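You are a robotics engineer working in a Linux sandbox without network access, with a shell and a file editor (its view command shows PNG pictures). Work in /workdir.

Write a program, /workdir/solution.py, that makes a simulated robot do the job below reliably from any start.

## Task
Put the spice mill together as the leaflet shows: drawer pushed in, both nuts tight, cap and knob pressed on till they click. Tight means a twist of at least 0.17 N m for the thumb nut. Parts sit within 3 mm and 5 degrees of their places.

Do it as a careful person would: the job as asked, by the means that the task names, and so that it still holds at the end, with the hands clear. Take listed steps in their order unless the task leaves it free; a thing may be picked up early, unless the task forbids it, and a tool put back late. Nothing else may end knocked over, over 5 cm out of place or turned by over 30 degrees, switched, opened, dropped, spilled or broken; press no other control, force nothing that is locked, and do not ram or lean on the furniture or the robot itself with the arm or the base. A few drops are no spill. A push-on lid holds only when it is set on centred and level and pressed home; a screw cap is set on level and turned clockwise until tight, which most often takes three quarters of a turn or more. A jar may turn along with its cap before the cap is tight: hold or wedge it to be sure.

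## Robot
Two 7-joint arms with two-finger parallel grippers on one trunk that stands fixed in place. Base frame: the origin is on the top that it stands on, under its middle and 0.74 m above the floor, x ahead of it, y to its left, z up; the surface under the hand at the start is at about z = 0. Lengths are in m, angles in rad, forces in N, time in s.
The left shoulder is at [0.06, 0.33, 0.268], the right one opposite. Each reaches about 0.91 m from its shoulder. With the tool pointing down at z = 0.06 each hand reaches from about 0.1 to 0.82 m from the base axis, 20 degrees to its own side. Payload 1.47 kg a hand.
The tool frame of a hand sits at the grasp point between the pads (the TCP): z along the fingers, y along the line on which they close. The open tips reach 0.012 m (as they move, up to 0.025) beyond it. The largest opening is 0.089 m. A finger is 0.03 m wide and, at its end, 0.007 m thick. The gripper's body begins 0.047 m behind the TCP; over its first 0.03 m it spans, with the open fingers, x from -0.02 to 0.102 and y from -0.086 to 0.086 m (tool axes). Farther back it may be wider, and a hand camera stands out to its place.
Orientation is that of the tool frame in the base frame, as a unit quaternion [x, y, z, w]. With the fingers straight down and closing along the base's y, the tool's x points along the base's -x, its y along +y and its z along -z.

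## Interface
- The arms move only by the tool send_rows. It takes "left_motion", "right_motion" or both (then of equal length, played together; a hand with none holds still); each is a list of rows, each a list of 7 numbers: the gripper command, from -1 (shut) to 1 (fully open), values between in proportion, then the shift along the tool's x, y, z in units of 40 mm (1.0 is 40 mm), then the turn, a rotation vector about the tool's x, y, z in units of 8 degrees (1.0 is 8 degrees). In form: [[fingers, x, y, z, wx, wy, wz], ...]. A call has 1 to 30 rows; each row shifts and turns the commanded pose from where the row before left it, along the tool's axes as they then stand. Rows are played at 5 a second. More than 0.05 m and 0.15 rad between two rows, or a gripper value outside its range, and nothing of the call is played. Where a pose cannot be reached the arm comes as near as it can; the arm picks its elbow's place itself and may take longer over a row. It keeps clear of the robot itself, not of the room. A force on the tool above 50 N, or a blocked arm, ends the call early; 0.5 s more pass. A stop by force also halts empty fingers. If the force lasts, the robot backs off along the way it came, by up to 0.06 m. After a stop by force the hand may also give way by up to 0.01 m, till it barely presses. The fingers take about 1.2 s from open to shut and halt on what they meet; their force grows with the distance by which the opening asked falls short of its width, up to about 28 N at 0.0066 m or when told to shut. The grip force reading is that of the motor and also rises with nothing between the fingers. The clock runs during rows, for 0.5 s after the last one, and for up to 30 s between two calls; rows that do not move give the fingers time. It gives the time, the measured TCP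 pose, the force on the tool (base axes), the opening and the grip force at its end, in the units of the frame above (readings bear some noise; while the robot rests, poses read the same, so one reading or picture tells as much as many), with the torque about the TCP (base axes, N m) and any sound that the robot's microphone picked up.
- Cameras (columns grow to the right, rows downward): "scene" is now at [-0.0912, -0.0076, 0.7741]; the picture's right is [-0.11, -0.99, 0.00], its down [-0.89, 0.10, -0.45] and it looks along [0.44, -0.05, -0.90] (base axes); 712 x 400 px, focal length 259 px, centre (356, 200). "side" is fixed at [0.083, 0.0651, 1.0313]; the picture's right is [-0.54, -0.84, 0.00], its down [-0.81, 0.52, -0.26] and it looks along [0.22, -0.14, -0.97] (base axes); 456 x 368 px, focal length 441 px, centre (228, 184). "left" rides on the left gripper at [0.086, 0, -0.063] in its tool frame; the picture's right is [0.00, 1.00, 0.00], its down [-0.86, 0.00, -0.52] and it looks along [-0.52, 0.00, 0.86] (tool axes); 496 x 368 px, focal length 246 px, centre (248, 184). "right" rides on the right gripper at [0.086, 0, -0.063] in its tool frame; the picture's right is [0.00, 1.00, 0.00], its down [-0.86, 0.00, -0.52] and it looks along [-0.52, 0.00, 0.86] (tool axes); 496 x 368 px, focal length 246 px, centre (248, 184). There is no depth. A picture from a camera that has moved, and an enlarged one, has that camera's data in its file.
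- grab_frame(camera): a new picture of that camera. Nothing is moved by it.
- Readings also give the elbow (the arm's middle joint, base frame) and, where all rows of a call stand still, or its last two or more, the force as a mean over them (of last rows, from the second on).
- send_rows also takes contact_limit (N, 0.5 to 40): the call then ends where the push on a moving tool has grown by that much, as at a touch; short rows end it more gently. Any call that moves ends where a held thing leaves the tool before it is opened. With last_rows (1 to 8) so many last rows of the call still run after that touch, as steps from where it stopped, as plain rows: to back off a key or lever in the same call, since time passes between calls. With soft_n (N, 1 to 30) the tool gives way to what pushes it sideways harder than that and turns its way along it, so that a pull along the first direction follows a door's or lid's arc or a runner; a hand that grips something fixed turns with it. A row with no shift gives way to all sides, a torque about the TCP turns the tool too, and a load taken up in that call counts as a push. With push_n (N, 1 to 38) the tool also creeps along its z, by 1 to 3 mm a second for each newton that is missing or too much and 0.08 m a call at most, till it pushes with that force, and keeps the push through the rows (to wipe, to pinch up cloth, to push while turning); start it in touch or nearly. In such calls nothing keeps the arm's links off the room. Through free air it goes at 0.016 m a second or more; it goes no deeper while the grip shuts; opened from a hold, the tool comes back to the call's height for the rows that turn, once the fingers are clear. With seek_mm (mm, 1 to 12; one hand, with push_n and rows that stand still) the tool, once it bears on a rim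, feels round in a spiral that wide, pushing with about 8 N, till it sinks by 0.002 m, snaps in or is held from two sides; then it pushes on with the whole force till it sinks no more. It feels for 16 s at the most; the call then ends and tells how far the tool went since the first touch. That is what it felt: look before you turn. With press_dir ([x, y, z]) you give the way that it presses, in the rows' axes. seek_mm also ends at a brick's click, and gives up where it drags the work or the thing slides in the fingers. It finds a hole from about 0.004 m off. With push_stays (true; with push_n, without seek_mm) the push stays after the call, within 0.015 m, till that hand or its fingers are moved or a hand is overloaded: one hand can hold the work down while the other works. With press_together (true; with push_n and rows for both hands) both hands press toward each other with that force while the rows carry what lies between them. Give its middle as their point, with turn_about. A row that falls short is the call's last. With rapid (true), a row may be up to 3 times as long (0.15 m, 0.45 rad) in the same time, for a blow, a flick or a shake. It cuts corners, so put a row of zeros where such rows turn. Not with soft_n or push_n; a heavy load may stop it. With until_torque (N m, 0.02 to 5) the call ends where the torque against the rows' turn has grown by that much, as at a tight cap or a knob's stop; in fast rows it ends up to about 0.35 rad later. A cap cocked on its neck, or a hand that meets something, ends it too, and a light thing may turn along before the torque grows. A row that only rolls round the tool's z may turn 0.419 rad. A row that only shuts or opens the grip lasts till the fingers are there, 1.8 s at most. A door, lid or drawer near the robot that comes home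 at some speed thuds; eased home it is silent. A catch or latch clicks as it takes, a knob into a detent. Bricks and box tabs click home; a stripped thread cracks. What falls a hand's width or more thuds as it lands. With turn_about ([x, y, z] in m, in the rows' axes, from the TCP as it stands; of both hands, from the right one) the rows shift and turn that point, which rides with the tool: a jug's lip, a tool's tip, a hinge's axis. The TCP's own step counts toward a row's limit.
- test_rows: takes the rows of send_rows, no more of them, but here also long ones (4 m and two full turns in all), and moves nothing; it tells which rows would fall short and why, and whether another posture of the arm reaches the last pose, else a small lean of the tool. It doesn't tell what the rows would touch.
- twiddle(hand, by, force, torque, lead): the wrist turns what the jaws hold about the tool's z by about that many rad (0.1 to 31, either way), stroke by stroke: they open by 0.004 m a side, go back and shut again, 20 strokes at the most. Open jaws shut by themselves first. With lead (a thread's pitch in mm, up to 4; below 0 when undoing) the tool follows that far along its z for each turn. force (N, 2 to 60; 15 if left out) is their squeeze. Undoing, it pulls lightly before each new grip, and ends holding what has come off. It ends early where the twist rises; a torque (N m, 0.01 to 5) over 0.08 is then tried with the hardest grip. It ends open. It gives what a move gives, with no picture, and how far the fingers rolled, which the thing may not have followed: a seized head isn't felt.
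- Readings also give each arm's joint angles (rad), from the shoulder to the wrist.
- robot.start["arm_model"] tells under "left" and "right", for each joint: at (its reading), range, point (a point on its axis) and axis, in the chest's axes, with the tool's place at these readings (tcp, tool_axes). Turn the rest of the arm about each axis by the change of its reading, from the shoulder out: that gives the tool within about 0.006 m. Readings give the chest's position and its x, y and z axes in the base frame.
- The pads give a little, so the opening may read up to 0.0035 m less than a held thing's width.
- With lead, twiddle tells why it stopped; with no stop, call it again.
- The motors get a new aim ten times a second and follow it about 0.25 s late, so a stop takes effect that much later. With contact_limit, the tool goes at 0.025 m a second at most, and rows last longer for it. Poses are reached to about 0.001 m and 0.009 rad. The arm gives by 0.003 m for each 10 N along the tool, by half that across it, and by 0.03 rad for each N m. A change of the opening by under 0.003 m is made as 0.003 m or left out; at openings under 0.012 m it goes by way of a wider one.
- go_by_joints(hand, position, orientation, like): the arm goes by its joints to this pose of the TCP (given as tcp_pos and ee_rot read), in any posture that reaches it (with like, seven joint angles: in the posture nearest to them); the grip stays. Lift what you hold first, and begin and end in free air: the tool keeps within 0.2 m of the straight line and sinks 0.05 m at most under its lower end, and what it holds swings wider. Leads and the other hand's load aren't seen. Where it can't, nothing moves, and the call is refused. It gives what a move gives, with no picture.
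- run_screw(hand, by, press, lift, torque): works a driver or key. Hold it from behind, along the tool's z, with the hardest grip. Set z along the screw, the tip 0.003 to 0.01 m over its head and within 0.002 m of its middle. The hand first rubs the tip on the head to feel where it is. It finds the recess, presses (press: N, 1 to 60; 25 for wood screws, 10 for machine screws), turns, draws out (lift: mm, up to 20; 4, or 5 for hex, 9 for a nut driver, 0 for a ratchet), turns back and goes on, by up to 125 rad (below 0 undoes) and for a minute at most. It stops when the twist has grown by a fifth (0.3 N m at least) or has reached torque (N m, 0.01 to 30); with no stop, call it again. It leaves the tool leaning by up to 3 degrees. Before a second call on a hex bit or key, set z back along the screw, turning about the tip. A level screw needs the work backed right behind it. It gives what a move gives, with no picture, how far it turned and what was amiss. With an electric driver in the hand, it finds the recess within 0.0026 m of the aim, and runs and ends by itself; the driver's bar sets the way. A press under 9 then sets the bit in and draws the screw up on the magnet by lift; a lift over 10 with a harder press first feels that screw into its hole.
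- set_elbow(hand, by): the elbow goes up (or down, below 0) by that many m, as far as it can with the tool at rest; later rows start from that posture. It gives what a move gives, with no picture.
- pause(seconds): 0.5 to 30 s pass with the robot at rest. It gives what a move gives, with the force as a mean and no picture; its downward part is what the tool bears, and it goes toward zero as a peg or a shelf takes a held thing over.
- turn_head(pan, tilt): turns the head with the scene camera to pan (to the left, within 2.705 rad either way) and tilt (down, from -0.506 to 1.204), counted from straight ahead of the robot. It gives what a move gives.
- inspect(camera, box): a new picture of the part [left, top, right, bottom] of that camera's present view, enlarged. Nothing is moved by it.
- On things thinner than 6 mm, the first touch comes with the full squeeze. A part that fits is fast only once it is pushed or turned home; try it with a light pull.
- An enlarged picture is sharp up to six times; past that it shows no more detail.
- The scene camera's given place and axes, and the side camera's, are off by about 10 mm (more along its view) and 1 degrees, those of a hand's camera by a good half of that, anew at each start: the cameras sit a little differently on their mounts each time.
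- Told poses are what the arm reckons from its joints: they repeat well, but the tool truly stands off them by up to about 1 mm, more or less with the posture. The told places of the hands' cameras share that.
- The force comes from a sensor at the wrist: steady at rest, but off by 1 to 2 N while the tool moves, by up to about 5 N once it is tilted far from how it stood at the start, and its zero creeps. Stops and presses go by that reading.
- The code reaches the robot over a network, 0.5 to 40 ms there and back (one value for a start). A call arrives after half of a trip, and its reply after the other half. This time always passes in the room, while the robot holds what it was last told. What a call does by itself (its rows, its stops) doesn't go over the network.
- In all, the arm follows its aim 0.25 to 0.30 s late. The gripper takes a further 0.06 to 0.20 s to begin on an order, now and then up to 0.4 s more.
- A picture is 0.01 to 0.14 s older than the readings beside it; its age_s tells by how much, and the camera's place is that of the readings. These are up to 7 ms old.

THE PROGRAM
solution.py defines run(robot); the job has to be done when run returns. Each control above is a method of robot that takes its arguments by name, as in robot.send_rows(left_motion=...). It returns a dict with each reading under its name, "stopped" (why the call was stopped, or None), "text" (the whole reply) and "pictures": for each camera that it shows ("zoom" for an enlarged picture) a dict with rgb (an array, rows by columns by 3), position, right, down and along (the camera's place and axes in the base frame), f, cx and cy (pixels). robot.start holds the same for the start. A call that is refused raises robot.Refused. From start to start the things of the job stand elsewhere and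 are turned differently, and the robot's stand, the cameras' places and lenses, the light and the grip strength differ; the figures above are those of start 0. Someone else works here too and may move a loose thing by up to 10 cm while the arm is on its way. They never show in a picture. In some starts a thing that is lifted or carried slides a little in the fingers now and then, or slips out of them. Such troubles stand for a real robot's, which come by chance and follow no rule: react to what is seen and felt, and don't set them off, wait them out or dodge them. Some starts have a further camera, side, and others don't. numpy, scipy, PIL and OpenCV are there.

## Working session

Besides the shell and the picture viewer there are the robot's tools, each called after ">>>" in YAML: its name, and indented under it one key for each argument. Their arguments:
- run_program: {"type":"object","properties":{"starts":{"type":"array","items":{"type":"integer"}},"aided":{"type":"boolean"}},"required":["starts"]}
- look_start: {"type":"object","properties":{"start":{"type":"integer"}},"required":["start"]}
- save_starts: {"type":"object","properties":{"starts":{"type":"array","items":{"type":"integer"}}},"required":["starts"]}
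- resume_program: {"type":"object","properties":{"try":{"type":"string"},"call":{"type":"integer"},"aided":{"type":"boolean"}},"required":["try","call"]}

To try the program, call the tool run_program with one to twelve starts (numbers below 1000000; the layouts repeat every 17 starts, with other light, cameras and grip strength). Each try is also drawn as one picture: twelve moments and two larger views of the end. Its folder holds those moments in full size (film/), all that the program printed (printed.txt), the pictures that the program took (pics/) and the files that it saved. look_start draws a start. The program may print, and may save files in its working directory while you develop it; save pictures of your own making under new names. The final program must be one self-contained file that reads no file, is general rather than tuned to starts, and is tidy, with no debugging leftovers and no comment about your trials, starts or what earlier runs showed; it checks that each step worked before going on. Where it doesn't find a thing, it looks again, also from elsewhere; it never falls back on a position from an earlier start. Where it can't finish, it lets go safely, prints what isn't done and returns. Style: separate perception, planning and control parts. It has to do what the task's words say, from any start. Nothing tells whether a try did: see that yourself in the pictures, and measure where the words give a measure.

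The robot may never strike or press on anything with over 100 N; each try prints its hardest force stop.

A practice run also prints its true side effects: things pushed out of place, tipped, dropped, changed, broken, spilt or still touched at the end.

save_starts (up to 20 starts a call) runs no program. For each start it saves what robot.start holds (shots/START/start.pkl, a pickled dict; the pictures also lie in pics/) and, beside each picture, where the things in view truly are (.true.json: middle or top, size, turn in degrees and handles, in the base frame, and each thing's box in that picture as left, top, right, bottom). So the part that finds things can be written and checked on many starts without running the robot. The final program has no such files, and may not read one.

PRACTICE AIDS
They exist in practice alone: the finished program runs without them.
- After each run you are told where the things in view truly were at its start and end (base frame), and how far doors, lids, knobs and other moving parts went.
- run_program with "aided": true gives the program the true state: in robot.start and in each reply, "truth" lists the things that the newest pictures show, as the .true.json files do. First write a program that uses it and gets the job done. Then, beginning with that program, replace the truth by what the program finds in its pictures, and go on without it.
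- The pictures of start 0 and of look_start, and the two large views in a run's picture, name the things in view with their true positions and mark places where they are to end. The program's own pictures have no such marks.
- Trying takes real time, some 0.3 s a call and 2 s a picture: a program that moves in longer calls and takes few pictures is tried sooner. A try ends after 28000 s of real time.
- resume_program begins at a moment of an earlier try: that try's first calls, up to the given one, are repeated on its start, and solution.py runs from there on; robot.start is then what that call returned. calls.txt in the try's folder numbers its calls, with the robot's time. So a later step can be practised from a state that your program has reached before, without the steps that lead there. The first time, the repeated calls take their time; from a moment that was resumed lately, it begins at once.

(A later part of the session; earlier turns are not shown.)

```bash
cd /workdir && cat src/n_planner.py src/o_control.py
```

```text
# ======================================================================================
# Planning: what a hand is to do
# ======================================================================================
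SIDES = {"left": 1, "right": -1}
LENS, SIGHT = np.array([86, 0, -63]) * MM, turn(-27 * DEG * EY) @ EZ
KNOB_STACK = 48 * MM
LIFT = [0.015 * EZ, 0.04 * EZ, 0.075 * EZ]
# Where the left hand surveys the table from: its place, its camera's side and its pitch in degrees.
OVERLOOKS = [((0.40, 0.20, 0.38), 0, 8), ((0.36, 0.27, 0.36), -90, 15), ((0.30, 0.08, 0.36), -30, -5)]


def looking_at(point, distance, camera_side, pitch):
    R = pointing_down(camera_side, pitch)
    return Pose(point - R @ (LENS + distance * SIGHT), R)


def cheapest(options, plan, patience=24):
    """The cheapest of the first plans that are found. An option is a cost and the planning function's arguments."""
    best = None
    for cost, *arguments in sorted(options, key=lambda option: option[0]):
        if patience == 0 or best and cost >= best.cost:
            break
        if found := plan(*arguments):
            found, patience = copy.copy(found), patience - 1
            found.cost += cost
            best = found if not best or found.cost < best.cost else best
    return best


class Stance:
    """How an arm brings its tool to a pose: from the last of the offsets of its way, where it has these joints."""

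    def __init__(self, side, tool, way, joints, opening=None, cost=0.0):
        self.side, self.tool, self.way, self.joints = side, tool, way, joints
        self.opening, self.cost = opening, cost

    @property
    def poses(self):
        return [self.tool] + [self.tool.shifted(offset) for offset in self.way]

    @property
    def start(self):
        return self.poses[-1]


class Transfer:
    """A grasp, the stance in which it is taken, and the stance in which the part is let go."""

    def __init__(self, grasp, take, leave):
        self.grasp, self.take, self.leave, self.cost = grasp, take, leave, take.cost + leave.cost


class Planner:
    def __init__(self, chains, scene):
        self.chains, self.scene = chains, scene
        self.rests = {side: self.in_the_open(side, (0.27, 0.5, 0.38), 0, 0) for side in SIDES}
        resting = {side: chains[side].body(rest.joints) + [empty_hand(WIDEST).body(rest.tool)]
                   for side, rest in self.rests.items()}
        self.arms = {side: resting[other] + [Thing(Mesh(cylinder(72, -80, 75, ROBOT)), Pose(chains[side].points[0]))]
                     for side, other in itertools.permutations(SIDES)}
        self.barred, self.leeway, self.busy = [], 0.0, None

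    def in_the_open(self, side, place, camera_side, pitch):
        """A stance high over the table, given as for the left arm."""
        tool = Pose(np.array(place) * [1, SIDES[side], 1], pointing_down(SIDES[side] * camera_side * DEG, pitch * DEG))
        return Stance(side, tool, [], self.chains[side].solve(tool))

    def bar(self, stance):
        """Rule out a stance that did not work, and those close to it."""
        self.barred.append((stance.side, stance.tool))

    def rooms(self, things):
        return {side: Room(things + self.arms[side]) for side in SIDES}

    def strain(self, side, p, R):
        """How awkward tool poses are for an arm."""
        out = (p - 0.15 * R[..., 2] - self.chains[side].points[0])[..., :2]
        reach = np.linalg.norm(out, axis=-1)
        return (4 * (reach - 0.42) ** 2 + 0.1 * (1 - dots(out, R[..., :2, 0]) / reach) + 2.2 * (1 + R[..., 2, 2])
                + 0.15 * (side != self.busy))

    def reach(self, side, tool, way, room):
        """The stance for a tool pose and its way, if the arm can take it."""
        if any(side == other and norm(tool.step_to(pose) * np.repeat([1, 0.06], 3)) < 0.025 for other, pose in self.barred):
            return None
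        key = side, *np.rint(np.r_[tool.p * 60, tool.R.ravel() * 8, np.ravel(way) * 60])
        if key in room.out_of_reach:
            return None
        chain = self.chains[side]
        joints, cost = chain.solve(tool), 0.0
        for offset in [0 * EZ, *way]:
            joints = joints if joints is None else chain.follow(tool.shifted(offset), joints)
            if joints is None or room.for_arm(chain, joints) < 0:
                room.out_of_reach.add(key)
                return None
            cost = max(cost, 0.15 * abs(joints[4]) + 3 * max(0, 0.4 - abs(joints[5])) + max(0, joints[3] - 2.75) * 3)
        return Stance(side, tool, way, joints, cost=cost)

    def stance(self, side, tool, way, width, room, gripped=(), spares=(16 * MM, 8 * MM)):
        """The stance in which the fingers open and shut on something of a width, if there is room for it."""
        shut = room.for_hand(tool, empty_hand(width))
        if shut < -self.leeway:
            return None
        gaps = {}
        for opening in (min(width + spare, WIDEST) for spare in spares):
            gap, boxes = shut, empty_hand(opening)
            for pose in (tool.shifted(offset) for offset in [0 * EZ, *way]):
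                if gap >= -self.leeway:
                    gap = min([gap, room.for_hand(pose, boxes)] + [boxes.gap(pose, thing.cloud) for thing in gripped])
            gaps[opening] = gap
            if gap > 3 * MM:
                break
        opening = max(gaps, key=gaps.get)
        stance = self.reach(side, tool, way, room) if gaps[opening] >= -self.leeway else None
        if stance:
            stance.opening = opening
            stance.cost += 1.5 * max(0, 1 - gaps[opening] / (7 * MM)) ** 2
        return stance

    def transfer(self, thing, leaving, upright):
        """The best way to take a thing such that leaving(side, grasp) finds a stance to let it go in."""
        places, turns, widths, costs, families = grasp_table(thing.kind)
        p, R = thing.pose(places), thing.pose.R @ turns
        low = p[:, 2] + R[:, 2, 2] * tip_reach(widths) - abs(R[:, 2, 0]) * 15.6 * MM - abs(R[:, 2, 1]) * widths / 2
        floor = ground(thing.corners, self.scene.fixed).min()
        likely = np.flatnonzero((R[:, 2, 2] < -0.38) & (abs(R[:, 2, 1]) < 0.5) & (low > floor))
        rooms, leaves = self.rooms(self.scene.without(thing)), {}
        lifts = (0.015, 0.04, 0.075 if thing.middle[2] < CASE_TOP else 0.11)

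        def plan(side, k):
            grasp = Grasp(Pose(places[k], turns[k]), widths[k], (side, families[k]))
            if leaves.get(grasp.family, True) is None:
                return None
            tool = thing.pose * grasp.pose
            up = unit(EZ - tool.R[2, 1] * tool.R[:, 1])
            take = self.stance(side, tool, [up * lift for lift in lifts], grasp.width, rooms[side], [thing])
            if take and grasp.family not in leaves:
                leaves[grasp.family] = leaving(side, grasp)
            return take and leaves[grasp.family] and Transfer(grasp, take, leaves[grasp.family])

        costs = costs[likely] + (R[likely, 2, 1] / 0.25) ** 2 + upright * (1 + turns[likely, 2, 2])
        return cheapest([(cost, side, k) for side in SIDES for cost, k in
                         zip(costs + self.strain(side, p[likely], R[likely]), likely)], plan, 40)

    def seating(self, seat, side, grasp, room):
        """The stance in which a held part is let go at its seat."""
        place, short = self.scene.place_of(seat), seat.short * (seat.kind is DRAWER)
        if seat.kind is NUT and (grasp.pose.R[2, 2] > -0.98 or norm(grasp.pose.p[:2]) > 7 * MM):
            return None
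        way = [place.R @ (seat.way - short) * share for share in (0.25, 0.5, 1)]
        way.append(way[-1] + 0.04 * EZ)

        def plan(pose, tool):
            part = [] if seat.kind is DRAWER else [Thing.of(seat.kind, pose)]
            stance = self.stance(side, tool, way, grasp.width, room, part, (12 * MM, 8 * MM))
            if stance and seat.kind is NUT:
                stance.roll = self.free_roll(stance, place.p, room)
                stance.cost += 1 - 0.15 * stance.roll + norm(grasp.pose.p[:2]) / (5 * MM)
                return stance if stance.roll > 1.5 else None
            return stance

        poses = [place * level(short, yaw) for yaw in seat.yaws]
        return cheapest([(self.strain(side, tool.p, tool.R), pose, tool)
                         for pose in poses if (tool := pose * grasp.pose).R[2, 2] < 0.1], plan, 24 if seat.kind is NUT else 8)

    def free_roll(self, stance, axis, room):
        """How far the tool can turn clockwise about the upright through a point."""
        most = TWIST_LIMIT - 0.1 - self.chains[stance.side].twist(stance.joints)
        for angle in np.arange(0.2, most, 0.2):
            if room.for_hand(stance.tool.turned(-angle * EZ, axis), empty_hand(stance.opening)) < 0:
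                return angle - 0.2
        return most

    def screwing(self, seat, nut):
        """The stance in which the upright tool begins a stroke on a nut that is at its seat."""
        rooms, handle = self.rooms(self.scene.without(nut)), HANDLES[NUT][0]
        grasp = Grasp(Pose((11 * MM + tip_reach(handle.width)) * EZ, pointing_down(0)), handle.width)
        return cheapest([(0, side) for side in SIDES], lambda side: self.seating(seat, side, grasp, rooms[side]))

    def seat_rooms(self):
        """The rooms at the mill, once whatever lies loose in the way is cleared."""
        return self.rooms(self.scene.fixed + self.scene.mill)

    def mounting(self, thing, seat):
        rooms = self.seat_rooms()
        return self.transfer(thing, lambda side, grasp: self.seating(seat, side, grasp, rooms[side]), True)

    def sweep(self, stance, load=None):
        """What the hand and its load pass through in a stance."""
        boxes = Boxes(stance.opening, load)
        return [(pose, boxes) for pose in stance.poses]

    def in_the_way(self, sweep, things):
        return [thing for thing in things if thing.kind is not CUTTING_BOARD and swept_gap(sweep, thing.cloud) < 4 * MM]

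    def free_spots(self, thing, sweep):
        """Level places in easy reach where a thing can lie clear of all else and of a sweep, each with its cost."""
        others, offsets = self.scene.without(thing), thing.mesh.points - thing.mesh.middle
        radius = max(np.linalg.norm(offsets[:, :2], axis=1).max(), offsets[:, 2].max())
        spots = np.array([(x, y, 0) for x in np.arange(0.13, 0.55, 0.015) for y in np.arange(-0.45, 0.45, 0.015)])
        around = np.array([heading(angle) for angle in np.arange(8) * np.pi / 4])
        heights = ground(spots[:, None] + around * (radius + 8 * MM), others)
        spots[:, 2] = heights[:, 0]
        points = Room(others).points
        gaps, far = (cKDTree(points[(points[:, 2] > low) & (points[:, 2] < 0.13), :2]).query(spots[:, :2])[0]
                     for low in (-1, 0.07))
        reach = np.max([-abs(np.linalg.norm((spots - chain.points[0])[:, :2], axis=1) - 0.36)
                        for chain in self.chains.values()], 0)
        costs = (2 * np.maximum(0, 1 - (gaps - radius) / 0.05) ** 2 + 2 * np.maximum(0, 1 - far / 0.13) ** 2
                 + 20 * reach ** 2 + 0.5 * np.linalg.norm(spots - thing.middle, axis=1) + 0.3 * (spots[:, 2] < BOARD_TOP))
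        shape = np.vstack([around * share * (radius + 0.015) + z * EZ
                           for share in (0.5, 1) for z in np.linspace(0.005, 2 * radius, 3)])
        found = []
        for k in np.argsort(costs):
            if (np.ptp(heights[k]) == 0 and gaps[k] > radius + 0.012 and spots[k, 2] < CASE_TOP
                    and all(norm(spots[k] - spot) > 0.028 for _, spot in found) and swept_gap(sweep, spots[k] + shape) > 0):
                found.append((costs[k], spots[k]))
                if len(found) == 24:
                    break
        return found

    def setting_down(self, kind, side, grasp, upright, spots, room):
        """The stance in which a held part is set down on one of the spots, upright or else on its side."""
        def askew(pitch):
            tilt = Pose(R=pointing_down(0, pitch) @ grasp.pose.R.T).tilt
            return tilt / safe_tilt(kind) if upright else abs(tilt - (97 if kind is SPINDLE else 90) * DEG) / (12 * DEG)

        options = []
        for pitch in np.arange(-30, 61, 5) * DEG:
            part = Thing.of(kind, Pose(R=pointing_down(0, pitch)) * grasp.pose.inverse())
            tool = Pose(-np.r_[part.middle[:2], part.cloud[:, 2].min()], pointing_down(0, pitch))
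            heights = tool(empty_hand(grasp.width).corners)[..., 2].min(1)
            drop = max(0, MM - heights[:6].min(), 6 * MM - heights[6:].min())
            if askew(pitch) <= 1 and drop < (6 if upright else 12) * MM:
                tools = [(cost, level(spot + drop * EZ, yaw) * tool) for cost, spot in spots for yaw in np.arange(12) * 30 * DEG]
                options += [(cost + askew(pitch) ** 2 + drop / (4 * MM) + self.strain(side, pose.p, pose.R), pose)
                            for cost, pose in tools]
        return cheapest(options, lambda tool: self.stance(side, tool, LIFT, grasp.width, room,
                                                          [Thing.of(kind, tool * grasp.pose.inverse())]), 3)

    def shifting(self, thing, upright, sweep):
        """A transfer that leaves the thing on a free spot."""
        spots, rooms = self.free_spots(thing, sweep), self.rooms(self.scene.without(thing))
        return self.transfer(thing, lambda side, grasp: self.setting_down(thing.kind, side, grasp, upright, spots, rooms[side]), upright)

    def pushing(self, knob):
        """A transfer of the drawer's knob from where it is to where it belongs."""
        rooms, place = self.rooms(self.scene.fixed + [self.scene.case]), self.scene.place_of(SEATS[0])
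        over = place.R @ [0, -8 * MM, tip_reach(DRAWER_KNOB_WIDTH) - 7 * MM]

        def plan(side, R):
            take, leave = (self.stance(side, Pose(point + over, R), LIFT, DRAWER_KNOB_WIDTH, rooms[side])
                           for point in (knob, place(DRAWER_KNOB + 1.5 * MM * EZ)))
            return take and leave and Transfer(None, take, leave)

        turns = [pointing_down(place.yaw + angle) for angle in (np.pi / 2, -np.pi / 2)]
        return cheapest([(self.strain(side, knob, R), side, R) for side in SIDES for R in turns], plan)

    def gripping(self, point, width, yaws, gripped, spares=(16 * MM, 8 * MM)):
        """The stance of an upright tool whose tips shut about a point, with the camera toward one of the yaws."""
        rooms = self.rooms(self.scene.without(*gripped))
        tools = [Pose(point + tip_reach(width) * EZ, pointing_down(yaw)) for yaw in yaws]
        return cheapest([(self.strain(side, tool.p, tool.R), side, tool) for side in SIDES for tool in tools],
                        lambda side, tool: self.stance(side, tool, [0.02 * EZ, 0.06 * EZ], width, rooms[side], (), spares))

    def pinching(self, crank, knob):
        """The stance of a level tool with one finger under the crank's end and the other over the knob."""
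        rooms, options = self.rooms(self.scene.without(crank, knob)), []
< truncated lines 269-276 >
... + 0.09 * EZ]
            return self.stance(side, tool, way, KNOB_STACK, rooms[side], [crank, knob], [18 * MM])

        return cheapest(options, plan)

    def drawer_can_go_in(self, case):
        """Whether, with the case at a pose, a hand has room to put the drawer in and to pinch the knob on."""
        trial = copy.copy(self)
        trial.scene = copy.copy(self.scene)
        trial.scene.mill, trial.scene.loose, trial.barred = [Thing.of(CASE, case)], [], []
        rooms = trial.seat_rooms()
        grasps = [Grasp(Pose((0, 0.014, 0.013 + tip_reach(0.08)), pointing_down(s * np.pi / 2)), 0.08) for s in (1, -1)]
        stances = [(grasp, trial.seating(SEATS[0], side, grasp, rooms[side])) for side in SIDES for grasp in grasps]
        return (any(stance and not self.in_the_way(self.sweep(stance, grasp.load(DRAWER)), self.scene.fixed)
                    for grasp, stance in stances)
                and trial.pinching(*(Thing.of(seat.kind, case * Pose(seat.place)) for seat in (SEATS[-3], SEATS[-1]))))

    def turning_case(self):
        """The stance in which the case is gripped to turn its front to the robot, and the sweep of that turn."""
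        case, rooms = self.scene.case, self.rooms(self.scene.fixed)
        inward = unit((self.scene.first(CUTTING_BOARD).pose.p - case.pose.p) * EX)

        def plan(side, grasp, shift, angle):
            moved = case.pose.shifted(shift)
            path = [case.pose] + [moved.turned(angle * share * EZ) for share in np.linspace(0, 1, 19)]
            tools = [pose * grasp.pose for pose in path]
            boxes = Boxes(grasp.width, grasp.load(CASE))
            sweep = [(tool, boxes) for tool in tools]
            if self.in_the_way(sweep, self.scene.fixed):
                return None
            stance = self.reach(side, tools[0], [0.02 * EZ, 0.07 * EZ], rooms[side])
            joints = stance and stance.joints
            for tool in tools:
                joints = joints if joints is None else self.chains[side].follow(tool, joints, swivel=0.0, margin=0.25)
            if joints is None or not self.drawer_can_go_in(path[-1]):
                return None
            stance.opening, stance.grasp, stance.sweep = grasp.width + 9 * MM, grasp, sweep
            return stance

        grasps = [Grasp(Pose((0, edge * 0.037, 0.067 + tip_reach(0.043)), pointing_down(camera)), 0.043)
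                  for edge in (1, -1) for camera in (0, np.pi)]
        facing = wrap(-np.pi / 2 - case.pose.yaw)
        shifts = [inward * x + EY * y for x in (0, 0.015, 0.03, 0.045) for y in (0, 0.02, -0.02)]
        return cheapest([(10 * norm(shift) + 0.1 * abs(angle + off) + abs(off), side, grasp, shift, angle + off)
                         for side in SIDES for grasp in grasps for shift in shifts for off in (0, 0.5, -0.5)
                         for angle in (facing, facing - np.sign(facing) * 2 * np.pi) if abs(angle) < 4], plan, 3)

    def over_board(self, side, along):
        """A stance in which the hand's camera sees its fingers against the board."""
        R, point = pointing_down(0, 25 * DEG), self.scene.first(CUTTING_BOARD).middle + [-0.02, SIDES[side] * along, 0]
        return self.reach(side, Pose(point + R @ unit(LENS) * 0.2, R), [], self.rooms(self.scene.things)[side])

    def viewpoint(self, thing, earlier, sides=SIDES):
        """A stance from which a hand's camera sees a thing well, and from elsewhere than the earlier eyes."""
        others, rooms = self.scene.without(thing), self.rooms(self.scene.things)
        boxes, middle = empty_hand(WIDEST), thing.middle
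        points = thing.pose(thing.mesh.surface(30)[0])
        options = []
        for side, yaw, pitch, far in itertools.product(sides, np.arange(16) * np.pi / 8, (-12, 5, 22), (0, 0.07)):
            tool = looking_at(middle, max(0.19, 2.8 * thing.mesh.radius) + far, yaw, pitch * DEG)
            alike = max((unit(tool(LENS) - middle) @ unit(eye - middle) for eye in earlier), default=0)
            end_on = abs(tool.R @ SIGHT @ thing.pose.R[:, 2]) if thing.kind is CAP else 1
            cost = 5 * far + 0.01 * pitch + 0.12 + 3 * max(alike, 0) ** 4 + 4 * max(0.6 - end_on, 0)
            options.append((cost + self.strain(side, tool.p, tool.R), side, tool))

        def plan(side, tool):
            stance = self.reach(side, tool, [], rooms[side]) if rooms[side].for_hand(tool, boxes, 20 * MM) > 15 * MM else None
            if stance:
                stance.cost += 4 * (met_behind(tool(LENS), points, others)[0] < -2 * MM).mean()
            return stance

        return cheapest(options, plan, 20)

    def routes(self, side, joints, boxes, stance):
        """Free routes to the start of a stance, the lowest first: up, across with the joints going straight, down."""
        chain, room = self.chains[side], Room(self.scene.things + self.arms[side])

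        def rising(q):
            heights = {0: q}
            for rise in (0.04, 0.08, 0.14, 0.2):
                tool = chain.forward(heights[0])[0].raised(rise)
                q = chain.follow(tool, q, margin=0.03)
                if q is None or room.for_hand(tool, boxes) < 0 or room.for_arm(chain, q) < 0:
                    break
                heights[rise] = q
            return heights

        def across(a, b):
            steps, tools = int(max(np.abs(b - a)[:4].max() / 0.03, np.abs(b - a).max() / 0.06)) + 2, []
            for k in range(1, steps):
                q = a + (b - a) * k / steps
                tools.append(chain.forward(q)[0])
                needed = min(15 * MM, 2 * MM * (min(k, steps - k) - 1))
                if room.for_hand(tools[-1], boxes, 20 * MM) < needed or room.for_arm(chain, q) < 0:
                    return None
            return tools

        here, there = rising(joints), rising(stance.joints)
        for up, down in sorted(itertools.product(here, there), key=sum):
            if (tools := across(here[up], there[down])) is not None:
                yield up, tools + [stance.start.raised(down)], down
# ======================================================================================
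# Control: the robot's hands and head
# ======================================================================================
class Setback(Exception):
    """Something went wrong that a new try may mend."""


def plain(values):
    return [float(value) for value in values]


class Hand:
    """One arm. Its aim is the commanded pose of the tool; its load is a thing in the tool's frame."""

    def __init__(self, rig, side, chain, start):
        self.rig, self.side, self.chain, self.camera = rig, side, chain, Camera(0.005, 0.01)
        self.read(start)
        self.aim, self.asked, self.load, self.width = self.pose, WIDEST, None, 0.0
        self.stance = self.source = None
        self.lens = View.of(self.camera, [[start["pictures"][side]]], [])
        self.mount = self.pose.inverse() * self.lens.told

    def read(self, reply):
        if self.side + "_tcp_pos" in reply:
            position, quaternion, self.force, self.torque, self.joints, opening = (
                np.array(reply[f"{self.side}_{name}"], float)
                for name in ("tcp_pos", "ee_rot", "force", "moment", "joint angles", "opening"))
            self.pose, self.opening = Pose(position, Rotation.from_quat(quaternion).as_matrix()), float(opening)

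    @property
    def held(self):
        return Thing.of(self.load.kind, self.pose * self.load.pose)

    @property
    def twist(self):
        return self.chain.twist(self.joints)

    def holds(self, width):
        """Whether the shut fingers stand as they would on something of this width."""
        return max(width - 5 * MM, 0.6 * MM) < self.opening < width + 3.5 * MM

    def finish(self, reply, goal):
        """Take note of how a move ended; returns why it was stopped, if it was."""
        stopped, off = reply["stopped"], self.pose.step_to(goal)
        fell_short = not stopped and (norm(off[:3]) > (8 + 0.6 * norm(self.force)) * MM or norm(off[3:]) > 0.12)
        self.aim = self.pose if stopped or fell_short else goal
        if self.load and self.opening < max(0.6 * self.width - 3 * MM, 0.6 * MM):
            lost, self.load = self.load, None
            raise Setback(f"the {lost.kind.name} slipped out of the fingers")
        if fell_short:
            raise Setback("the arm fell short")
        return stopped

    def motion(self, poses):
        """The rows that lead from the aim through the poses."""
        return {self.side + "_motion": [
            plain([2 * self.asked / WIDEST - 1, *a.local(b.p) / 0.04, *turn_vector(a.R.T @ b.R) / (8 * DEG)])
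            for a, b in zip([self.aim, *poses], poses)]}

    def can_follow(self, poses):
        return "fall short" not in self.rig.call("test_rows", **self.motion(poses))["text"]

    def play(self, poses, **options):
        """Send the tool through the poses, one row each."""
        for first in range(0, len(poses), 30):
            some = poses[first:first + 30]
            if stopped := self.finish(self.rig.call("send_rows", **self.motion(some), **options), some[-1]):
                return stopped
        return None

    def line(self, goal, step, angle=0.12):
        way = self.aim.step_to(goal)
        count = int(max(norm(way[:3]) / step, norm(way[3:]) / angle)) + 1
        return [self.aim.stepped(way * (k + 1) / count) for k in range(count)]

    def along(self, curve, step=42 * MM, angle=0.135):
        """Poses in even steps along a curve that is given as many poses."""
        curve = [self.aim, *curve]
        ways = [a.step_to(b) for a, b in zip(curve, curve[1:])]
        run = np.cumsum([0] + [max(norm(way[:3]) / step, norm(way[3:]) / angle, 1e-6) for way in ways])
        marks = np.interp(np.linspace(0, run[-1], int(run[-1]) + 2)[1:-1], run, np.arange(len(run)))
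        return [curve[int(mark)].stepped(ways[int(mark)] * (mark % 1)) for mark in marks] + curve[-1:]

    def goal_for(self, target):
        """The aim that brings the tool to the target, should it stand clearly off its aim now."""
        off = self.pose.step_to(self.aim)
        return target.stepped(off * np.repeat([norm(off[:3]) > 2 * MM, norm(off[3:]) > 0.02], 3))

    def follow(self, poses):
        if stopped := self.play(poses):
            raise Setback(stopped)

    def move(self, target, step=25 * MM):
        self.follow(self.line(self.goal_for(target), step))

    def nudge(self, by, step=25 * MM):
        self.follow(self.line(self.aim.shifted(by), step))

    def feel(self, target, limit=3.0, step=2 * MM):
        """Go toward the target till something is touched; tells whether it was."""
        return bool(self.play(self.line(self.goal_for(target), step), contact_limit=limit))

    def creep(self, target, step):
        """Go to the target, where nothing should be touched on the way."""
        if self.feel(target, 4, step) and norm(self.pose.p - target.p) > 2.5 * MM:
            raise Setback("the hand met something on its way")

    def roll(self, angle, step=0.4, **options):
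        """Turn the tool about its own axis."""
        count = int(abs(angle) / step) + 1
        return self.play([self.aim * level((0, 0, 0), angle * (k + 1) / count) for k in range(count)], **options)

    def swing(self, target, joints):
        reply = self.rig.call("go_by_joints", hand=self.side, position=plain(target.p),
                              orientation=plain(Rotation.from_matrix(target.R).as_quat()), like=plain(joints))
        if stopped := self.finish(reply, target):
            raise Setback(stopped)

    def anchor(self, joints):
        """Raise the elbow if it has sunk below that of the given joints, and tell the robot the aim afresh."""
        if self.chain.elbow(self.joints)[2] < self.chain.elbow(joints)[2] - 8 * MM:
            self.rig.call("set_elbow", hand=self.side, by=0.2)
        with contextlib.suppress(Setback):
            self.swing(self.aim, self.joints)

    def set_opening(self, opening):
        if opening != self.asked:
            self.asked, self.load = min(opening, WIDEST), None
            self.play([self.aim] * (3 if opening == 0 else 1))

    def look(self, points, margin):
        """An enlarged view of what lies about the points."""
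        self.rig.call("pause", seconds=0.5)
        self.lens.told = self.pose * self.mount
        pixels = self.lens.project((np.reshape(points, (-1, 1, 3)) + CUBE * margin * 0.7).reshape(-1, 3))
        size = np.array(self.lens.rgb.shape[1::-1])
        low, high = np.clip(pixels.min(0), 0, size), np.clip(pixels.max(0), 0, size)
        extent = size * np.clip(((high - low) / size).max(), 1 / 6, 1)
        corner = np.clip((low + high - extent) / 2, 0, size - extent)
        return self.rig.view(self.side, corner, extent)


class Rig:
    """The robot as a whole, and the sounds that it has heard."""

    def __init__(self, robot):
        start = robot.start
        chest = Pose(start["chest position"], orthonormal(np.array(start["chest axes"]).T))
        self.robot, self.sounds, self.head = robot, "", Camera(0.01, 0.017)
        self.hands = {side: Hand(self, side, Chain(start["arm_model"][side], chest), start) for side in SIDES}
        self.sizes = {name: np.array(picture["rgb"].shape[1::-1]) for name, picture in start["pictures"].items()}

    def call(self, control, **arguments):
        try:
            reply = getattr(self.robot, control)(**arguments)
        except self.robot.Refused as refusal:
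            raise Setback(str(refusal)) from None
        for hand in self.hands.values():
            hand.read(reply)
        self.sounds += str(reply.get("heard") or "")
        return reply

    def view(self, name, corner, extent, columns=1, rows=1):
        """What a camera sees, from enlarged pictures of the given extent that are laid side by side."""
        corner, extent = np.rint(corner).astype(int), np.floor(extent).astype(int)
        tiles = [[self.call("inspect", camera=name, box=np.r_[corner + extent * [c, r], corner + extent * [c + 1, r + 1]]
                            .clip(0, np.tile(self.sizes[name], 2)).tolist())["pictures"]["zoom"]
                  for c in range(columns)] for r in range(rows)]
        body = []
        for side, hand in self.hands.items():
            body += [Thing(finger_mesh(hand.opening), hand.pose), *hand.chain.body(hand.joints)[:5]]
            if side != name:
                body += [empty_hand(hand.opening).body(hand.pose), *hand.chain.body(hand.joints)[5:]]
        return View.of(self.hands[name].camera if name in self.hands else self.head, tiles, body)

    def head_view(self, tilt):
        self.call("turn_head", pan=0.0, tilt=tilt)
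        size = self.sizes["scene"]
        return self.view("scene", size * [1 / 8, 1 / 4], size / 4, 3, 2)

    def wide_view(self, side):
        self.call("pause", seconds=0.5)
        return self.view(side, (0, 0), self.sizes[side] / 2, 2, 2)
```

```bash
cd /workdir && sed -n 262,282p src/n_planner.py; cat src/p_mover.py src/q_lookout.py
```

```text
        tools = [Pose(point + tip_reach(width) * EZ, pointing_down(yaw)) for yaw in yaws]
        return cheapest([(self.strain(side, tool.p, tool.R), side, tool) for side in SIDES for tool in tools],
                        lambda side, tool: self.stance(side, tool, [0.02 * EZ, 0.06 * EZ], width, rooms[side], (), spares))

    def pinching(self, crank, knob):
        """The stance of a level tool with one finger under the crank's end and the other over the knob."""
        rooms, options = self.rooms(self.scene.without(crank, knob)), []
        frame = level(crank.pose.p, crank.pose.yaw)
        for side, angle, sense in itertools.product(SIDES, np.arange(-90, 91, 15) * DEG, (1, -1)):
            y, z = sense * EZ, -frame.R @ heading(angle)
            middle = frame([CRANK_PIN[0], 0, KNOB_STACK / 2 - MM]) - z * (tip_reach(KNOB_STACK) - 13 * MM)
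            options.append((0.3 * angle ** 2, side, Pose(middle, np.c_[cross(y, z), y, z])))

        def plan(side, tool):
            way = [-tool.R[:, 2] * 0.025, -tool.R[:, 2] * 0.055, -tool.R[:, 2] * 0.055 + 0.09 * EZ]
            return self.stance(side, tool, way, KNOB_STACK, rooms[side], [crank, knob], [18 * MM])

        return cheapest(options, plan)

    def drawer_can_go_in(self, case):
        """Whether, with the case at a pose, a hand has room to put the drawer in and to pinch the knob on."""
# ======================================================================================
# Control: going to stances, taking parts up, and working them in
# ======================================================================================
PECKS = [heading(angle)[:2] * radius * MM for radius, count in ((0, 1), (0.9, 5), (1.8, 8))
         for angle in radius + np.arange(count) * 2 * np.pi / count]
GIVE = 0.2 * MM  # how far the tool yields to each newton from the side


class Mover:
    """Moves one arm at a time; the other waits at its side."""

    def __init__(self, rig, planner):
        self.rig, self.planner, self.scene = rig, planner, planner.scene

    @contextlib.contextmanager
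    def relying_on(self, stance):
        """A setback in this block rules the stance out."""
        try:
            yield
        except Setback:
            self.planner.bar(stance)
            raise

    def go(self, hand, stance):
        """Take a hand to the start of a stance; tells whether there was a route."""
        is_empty = stance.opening is not None and not hand.load
        if is_empty:
            hand.set_opening(min(hand.asked, max(stance.opening, 15 * MM)))
        routes = self.planner.routes(hand.side, hand.joints, Boxes(hand.opening, hand.load), stance)
        for up, across, down in itertools.islice(routes, 4):
            if hand.can_follow([hand.aim.raised(up), *across[::-len(across) // 18][::-1], *stance.poses[::-1]]):
                break
        else:
            return False
        hand.stance = None
        if up:
            hand.nudge(up * EZ, 30 * MM)
        hand.follow(hand.along(across))
        if down:
            hand.nudge(-down * EZ, 20 * MM)
        hand.anchor(stance.joints)
        hand.stance = stance
        if is_empty:
            hand.set_opening(stance.opening)
        return True

    def park(self, hand):
        rest = self.planner.rests[hand.side]
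        if norm(hand.pose.step_to(rest.tool)) > 0.03 and not self.go(hand, rest):
            hand.nudge(max(rest.tool.p[2] + 0.03 - hand.pose.p[2], 0) * EZ)
            hand.swing(rest.tool, rest.joints)
            hand.stance = rest

    def travel(self, stance):
        """Bring a hand to where the way of a stance begins, and return that hand."""
        if not stance:
            raise Setback("there is no room for the hand")
        hand, self.planner.busy = self.rig.hands[stance.side], stance.side
        for other in self.rig.hands.values():
            if other is not hand:
                self.park(other)
        with self.relying_on(stance):
            if not self.go(hand, stance):
                self.park(hand)
                if not self.go(hand, stance):
                    raise Setback("there is no free way for the arm")
        return hand

    def withdraw(self, hand):
        """Go back along the way of the hand's stance; without a load, let go of whatever is gripped."""
        stance = hand.stance
        if stance and stance.way:
            if not hand.load:
                hand.set_opening(stance.opening)
            corner, start = stance.poses[-2:]
            for goal, leg in ((corner, unit(stance.way[-2])), (start, unit(start.p - corner.p))):
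                if (left := (goal.p - hand.pose.p) @ leg) > 2 * MM:
                    hand.nudge(left * leg, 12 * MM)

    def close_in(self, hand, tool):
        """Feel the way from the start of the hand's stance to a tool pose."""
        with self.relying_on(hand.stance):
            hand.creep(tool.shifted(hand.stance.way[-2]), 5 * MM)
            hand.creep(tool, 3.5 * MM)

    def grip(self, hand, width):
        hand.set_opening(0)
        if not hand.holds(width):
            self.planner.bar(hand.stance)
            raise Setback("the fingers did not shut on the part")

    def pick(self, hand, thing, grasp):
        self.close_in(hand, thing.pose * grasp.pose)
        self.grip(hand, grasp.width)
        self.scene.loose.remove(thing)
        hand.load, hand.width, hand.source = grasp.load(thing.kind), grasp.width, hand.stance
        self.withdraw(hand)

    def release(self, hand, among):
        """Let go of the load, which then counts among the given things, and go straight up from it."""
        thing, stance = hand.held, hand.stance
        among.append(thing)
        hand.set_opening(stance.opening)
        if unit(stance.way[0]) @ EZ < 0.5:
            hand.stance = Stance(hand.side, hand.pose, [0.04 * EZ, 0.08 * EZ], hand.joints, stance.opening)
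        self.withdraw(hand)
        return thing

    def put_down(self, stance):
        hand = self.travel(stance)
        if not hand.feel(stance.poses[1], 4, 5 * MM):
            hand.feel(stance.tool, 3, 3 * MM)
        return self.release(hand, self.scene.loose)

    def work_in(self, hand, tool, out, limit=3.0, overrun=2.5 * MM):
        """Feel the load home to a tool pose against the direction out: yield to its guides, peck round on an edge."""
        across = turn_between(EZ, out)[:, :2]
        calm, best, offset = hand.force, np.inf, np.zeros(2)
        for _ in range(24):
            hand.feel(tool.shifted(across @ offset - overrun * out), limit)
            left, aside = (hand.pose.p - tool.p) @ out, (hand.force - calm) @ across
            if left < 3 * MM:
                return
            if left < best - MM:
                best, centre, pecks, yields = left, offset, iter(PECKS), 0
            if norm(aside) > 1.7 and yields < 3:
                offset = centre = (hand.pose.p - tool.p) @ across + GIVE * aside
                yields += 1
            elif (peck := next(pecks, None)) is not None:
                offset = centre + peck
            else:
                break
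            hand.nudge(2 * MM * out)
            hand.feel(tool.shifted(across @ offset + (left + 2 * MM) * out), limit)
        raise Setback(f"the {hand.load.kind.name} does not go into its place")

    def come_clear(self):
        """After a setback: back out, and put what is held where it was taken from."""
        for hand in self.rig.hands.values():
            self.withdraw(hand)
            if hand.load:
                self.put_down(hand.source)
# ======================================================================================
# Control: looking
# ======================================================================================
SEEN = 0.4  # the agreement from which a thing counts as seen
HEAD_TILT = 1.12


class Lookout:
    """Takes the cameras where they are needed, and keeps the scene up to date."""

    def __init__(self, rig, mover):
        self.rig, self.mover, self.planner, self.scene = rig, mover, mover.planner, mover.scene
        self.mill_lost, self.set_ups, self.is_set_up = False, 0, False

    def overview(self, overlooks):
        """Wide views of the table: the head's, then the hands'."""
        for hand in self.rig.hands.values():
            self.mover.park(hand)
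        views = [self.rig.head_view(HEAD_TILT)]
        for side, overlook in itertools.product(SIDES, overlooks):
            self.mover.travel(self.planner.in_the_open(side, *overlook))
            views.append(self.rig.wide_view(side))
        return views

    def close_views(self, thing, margin, sides=(SIDES, SIDES), shown=None):
        views = []
        for choice in sides:
            if stance := self.planner.viewpoint(thing, [view.pose.p for view in views], choice):
                views.append(self.mover.travel(stance).look((shown or thing).corners, margin))
        if not views:
            raise Setback(f"no camera can get near the {thing.kind.name}")
        return views

    def calibrate(self, hand):
        """Learn how the hand's camera sits, from its own fingers."""
        before, tries = dict(vars(hand.camera)), []
        for stance in filter(None, (self.planner.over_board(hand.side, along) for along in (0.2, 0.11, 0.27))):
            self.mover.travel(stance)
            sightings = []
            for opening in (55 * MM, 20 * MM):
                hand.set_opening(opening)
                fingers = Thing.of(Kind("fingers", finger_mesh(hand.opening), (0, 0, 0), 15), hand.pose)
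                view = hand.look(fingers.corners, 3 * MM)
                view.body = []
                sightings.append((fingers, view))
            vars(hand.camera).update(before)
            tries.append((calibrate_on_fingers(hand.camera, sightings), dict(vars(hand.camera))))
            if tries[-1][0] > 0.72:
                break
        vars(hand.camera).update(max(tries, key=lambda entry: entry[0], default=(0, before))[1])

    def set_up(self):
        """Find what stands on the table, and correct the cameras by it."""
        scene, hands = self.scene, list(self.rig.hands.values())
        scene.__init__()
        for camera in [self.rig.head] + [hand.camera for hand in hands]:
            camera.__init__(*camera.doubt[::3])
        self.set_ups += 1
        head, *views = wide = self.overview(OVERLOOKS[:self.set_ups])
        frame = list(scene.fixed)
        board = self.required(find_level(CUTTING_BOARD, views, frame), "board")
        balance_colours(wide, board, frame)
        scene.fixed.append(board)
        for hand in hands[::-1]:
            self.calibrate(hand)
        case = self.required(find_level(CASE, views, scene.things), "case")
        scene.mill.append(case)
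        board.pose = self.required(find_level(CUTTING_BOARD, views, frame + [case], [board.middle]), "board").pose
        aim_camera(head, [case, board], frame)
        scene.fixed += filter(None, find_surroundings(board, wide, scene.things))

        close = self.close_views(case, 15 * MM, [["left"], ["left"], ["right"], ["right"]])
        doubt = level_doubt(0.01, 0.05)
        adjust([(case, close + views, doubt, 0.6 * MM), (board, views, doubt, 0.6 * MM)], scene.things, 8 * MM,
               [hand.camera for hand in hands])
        face_case(case, close, scene.without(case))
        self.required(agreement(case, close, scene.things)[0] > SEEN, "case")
        adjust([(thing, [head], np.repeat([0.3 * MM, 0.001], 3), 0.3 * MM) for thing in (case, board)], scene.things,
               6 * MM, [self.rig.head])
        adjust([(thing, wide, doubt, 0.5 * MM) for thing in scene.fixed[len(frame):]], scene.things, 6 * MM)
        self.find_parts(wide)
        self.is_set_up = True
        if scene.missing():
            self.review(2)

    @staticmethod
    def required(found, name):
        if not found:
            raise Setback(f"the {name} was not found")
        return found

    def find_parts(self, views, thorough=False, barred=()):
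        """Look in the views for the parts that are not accounted for, but not where the barred ones seemed to be."""
        for kind in sorted(self.scene.missing(), key=SEARCH_ORDER.index):
            thing = find_part(kind, views, self.scene.things, thorough, barred)
            if thing and agreement(thing, views, self.scene.things)[0] > 0.3:
                self.scene.loose.append(thing)

    def take_stock(self):
        """Look the table over again, and from more places if a part is missing."""
        if self.is_set_up:
            self.review(1)
            if self.scene.missing():
                self.review(2)

    def review(self, places, barred=()):
        """Look from so many places with each hand: follow the mill, forget what is gone, find what is missing."""
        scene, views = self.scene, self.overview(OVERLOOKS[:places])
        mill = scene.whole_mill()
        adjust([(mill, views, level_doubt(5 * MM, 0.05), 0.5 * MM)], scene.fixed, 6 * MM)
        if self.mill_lost or agreement(mill, views, scene.fixed + scene.loose)[0] < SEEN:
            mill = self.required(find_level(mill.kind, views, scene.fixed), "mill")
            face_case(mill, views, scene.fixed)
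            scene.move_mill(mill.pose)
            self.mill_lost = False
        shares = [agreement(thing, views, scene.things) for thing in scene.loose]
        scene.loose = [thing for thing, (share, length) in zip(scene.loose, shares) if share > SEEN or length < 0.02]
        self.find_parts(views, places > 1, barred)

    def examine(self, thing):
        """Fit a loose part from close by; forget it if it is not there."""
        try:
            share = refit_part(thing, self.close_views(thing, 12 * MM + 0.5 * thing.kind.radius), self.scene.without(thing))
        except Setback:
            share = 0.0
        if share < SEEN:
            self.scene.loose.remove(thing)
        return share >= SEEN

    def get(self, kind, near):
        """A loose part of the kind, seen from close by. If there is none it is sought, each time from more places."""
        barred = []
        for search in range(5):
            if search:
                self.review(search, barred if search < 4 else ())
            for thing in sorted((t for t in self.scene.loose if t.kind is kind), key=lambda t: norm(t.middle - near)):
                seeming = copy.copy(thing)
                if self.examine(thing):
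                    return thing
                barred.append(seeming)
        raise Setback(f"the {kind.name} was not found")

    def confirm(self, hand, thing):
        """See from the hand that is about to take a part that it is still there, and just where."""
        view, others, before = hand.look(thing.corners, 10 * MM), self.scene.without(thing), thing.pose
        is_level = abs(before.R[2, 2]) > 0.9999
        doubt = level_doubt(MM, 0.02) if is_level else doubt_about(thing, thing.middle, [0.7 * MM] * 3, [0.02] * 3)
        adjust([(thing, [view], doubt, 0.2 * MM)], others, 2 * MM)
        share, length = agreement(thing, [view], others)
        if share < 0.8 * SEEN and length > 0.02:
            self.scene.loose.remove(thing)
            raise Setback(f"the {thing.kind.name} is no longer where it was")

    def check_load(self, hand):
        """See how the part lies in the fingers."""
        held = hand.held
        if refit_load(held, hand.pose, hand.look(held.corners, 8 * MM), self.scene.things) < 0.7 * SEEN:
            raise Setback(f"the {held.kind.name} does not lie well in the fingers")
        hand.load = Thing.of(held.kind, hand.pose.inverse() * held.pose)

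    def follow_mill(self, mill, views, others):
        if refit_mill(mill, views, self.scene.fixed + self.scene.loose + others) < SEEN:
            self.mill_lost = True
            raise Setback("the mill is no longer where it was")
        self.scene.move_mill(mill.pose)

    def check_mill(self, hand):
        """See from this hand just where the mill stands, if enough of it is in sight."""
        mill, held = self.scene.whole_mill(), [hand.held] if hand.load else []
        view = hand.look(mill.corners, 0)
        if agreement(mill, [view], self.scene.fixed + self.scene.loose + held)[1] > 0.25:
            self.follow_mill(mill, [view], held)

    def inspect_mill(self, *parts):
        """Fit parts of the mill anew, against the rest of it. Returns the agreement of the first."""
        scene, rest = self.scene, self.scene.whole_mill(but=parts[0])
        views = self.close_views(parts[0], 0, shown=scene.whole_mill())
        apart = [] if parts[0] is scene.case else [parts[0]]
        self.follow_mill(rest, views, apart)
        for view in views:
            steady(view, rest, scene.fixed + scene.loose + apart)
        for thing in parts:
            if thing.kind is DRAWER:
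                refit_drawer(thing, scene.case, views, scene.without(thing))
            elif thing.kind is SPINDLE:
                adjust([(thing, views, np.r_[[0.2 * MM] * 3, 0.03, 0.03, 1e-3], 0.15 * MM)], scene.things, 4 * MM)
            elif thing.kind is not CASE:
                adjust([(thing, views, doubt_about(thing, thing.middle, [2 * MM] * 3, [0.04] * 3), 0.15 * MM)],
                       scene.things, 4 * MM)
        return agreement(parts[0], views, scene.things)[0]
```

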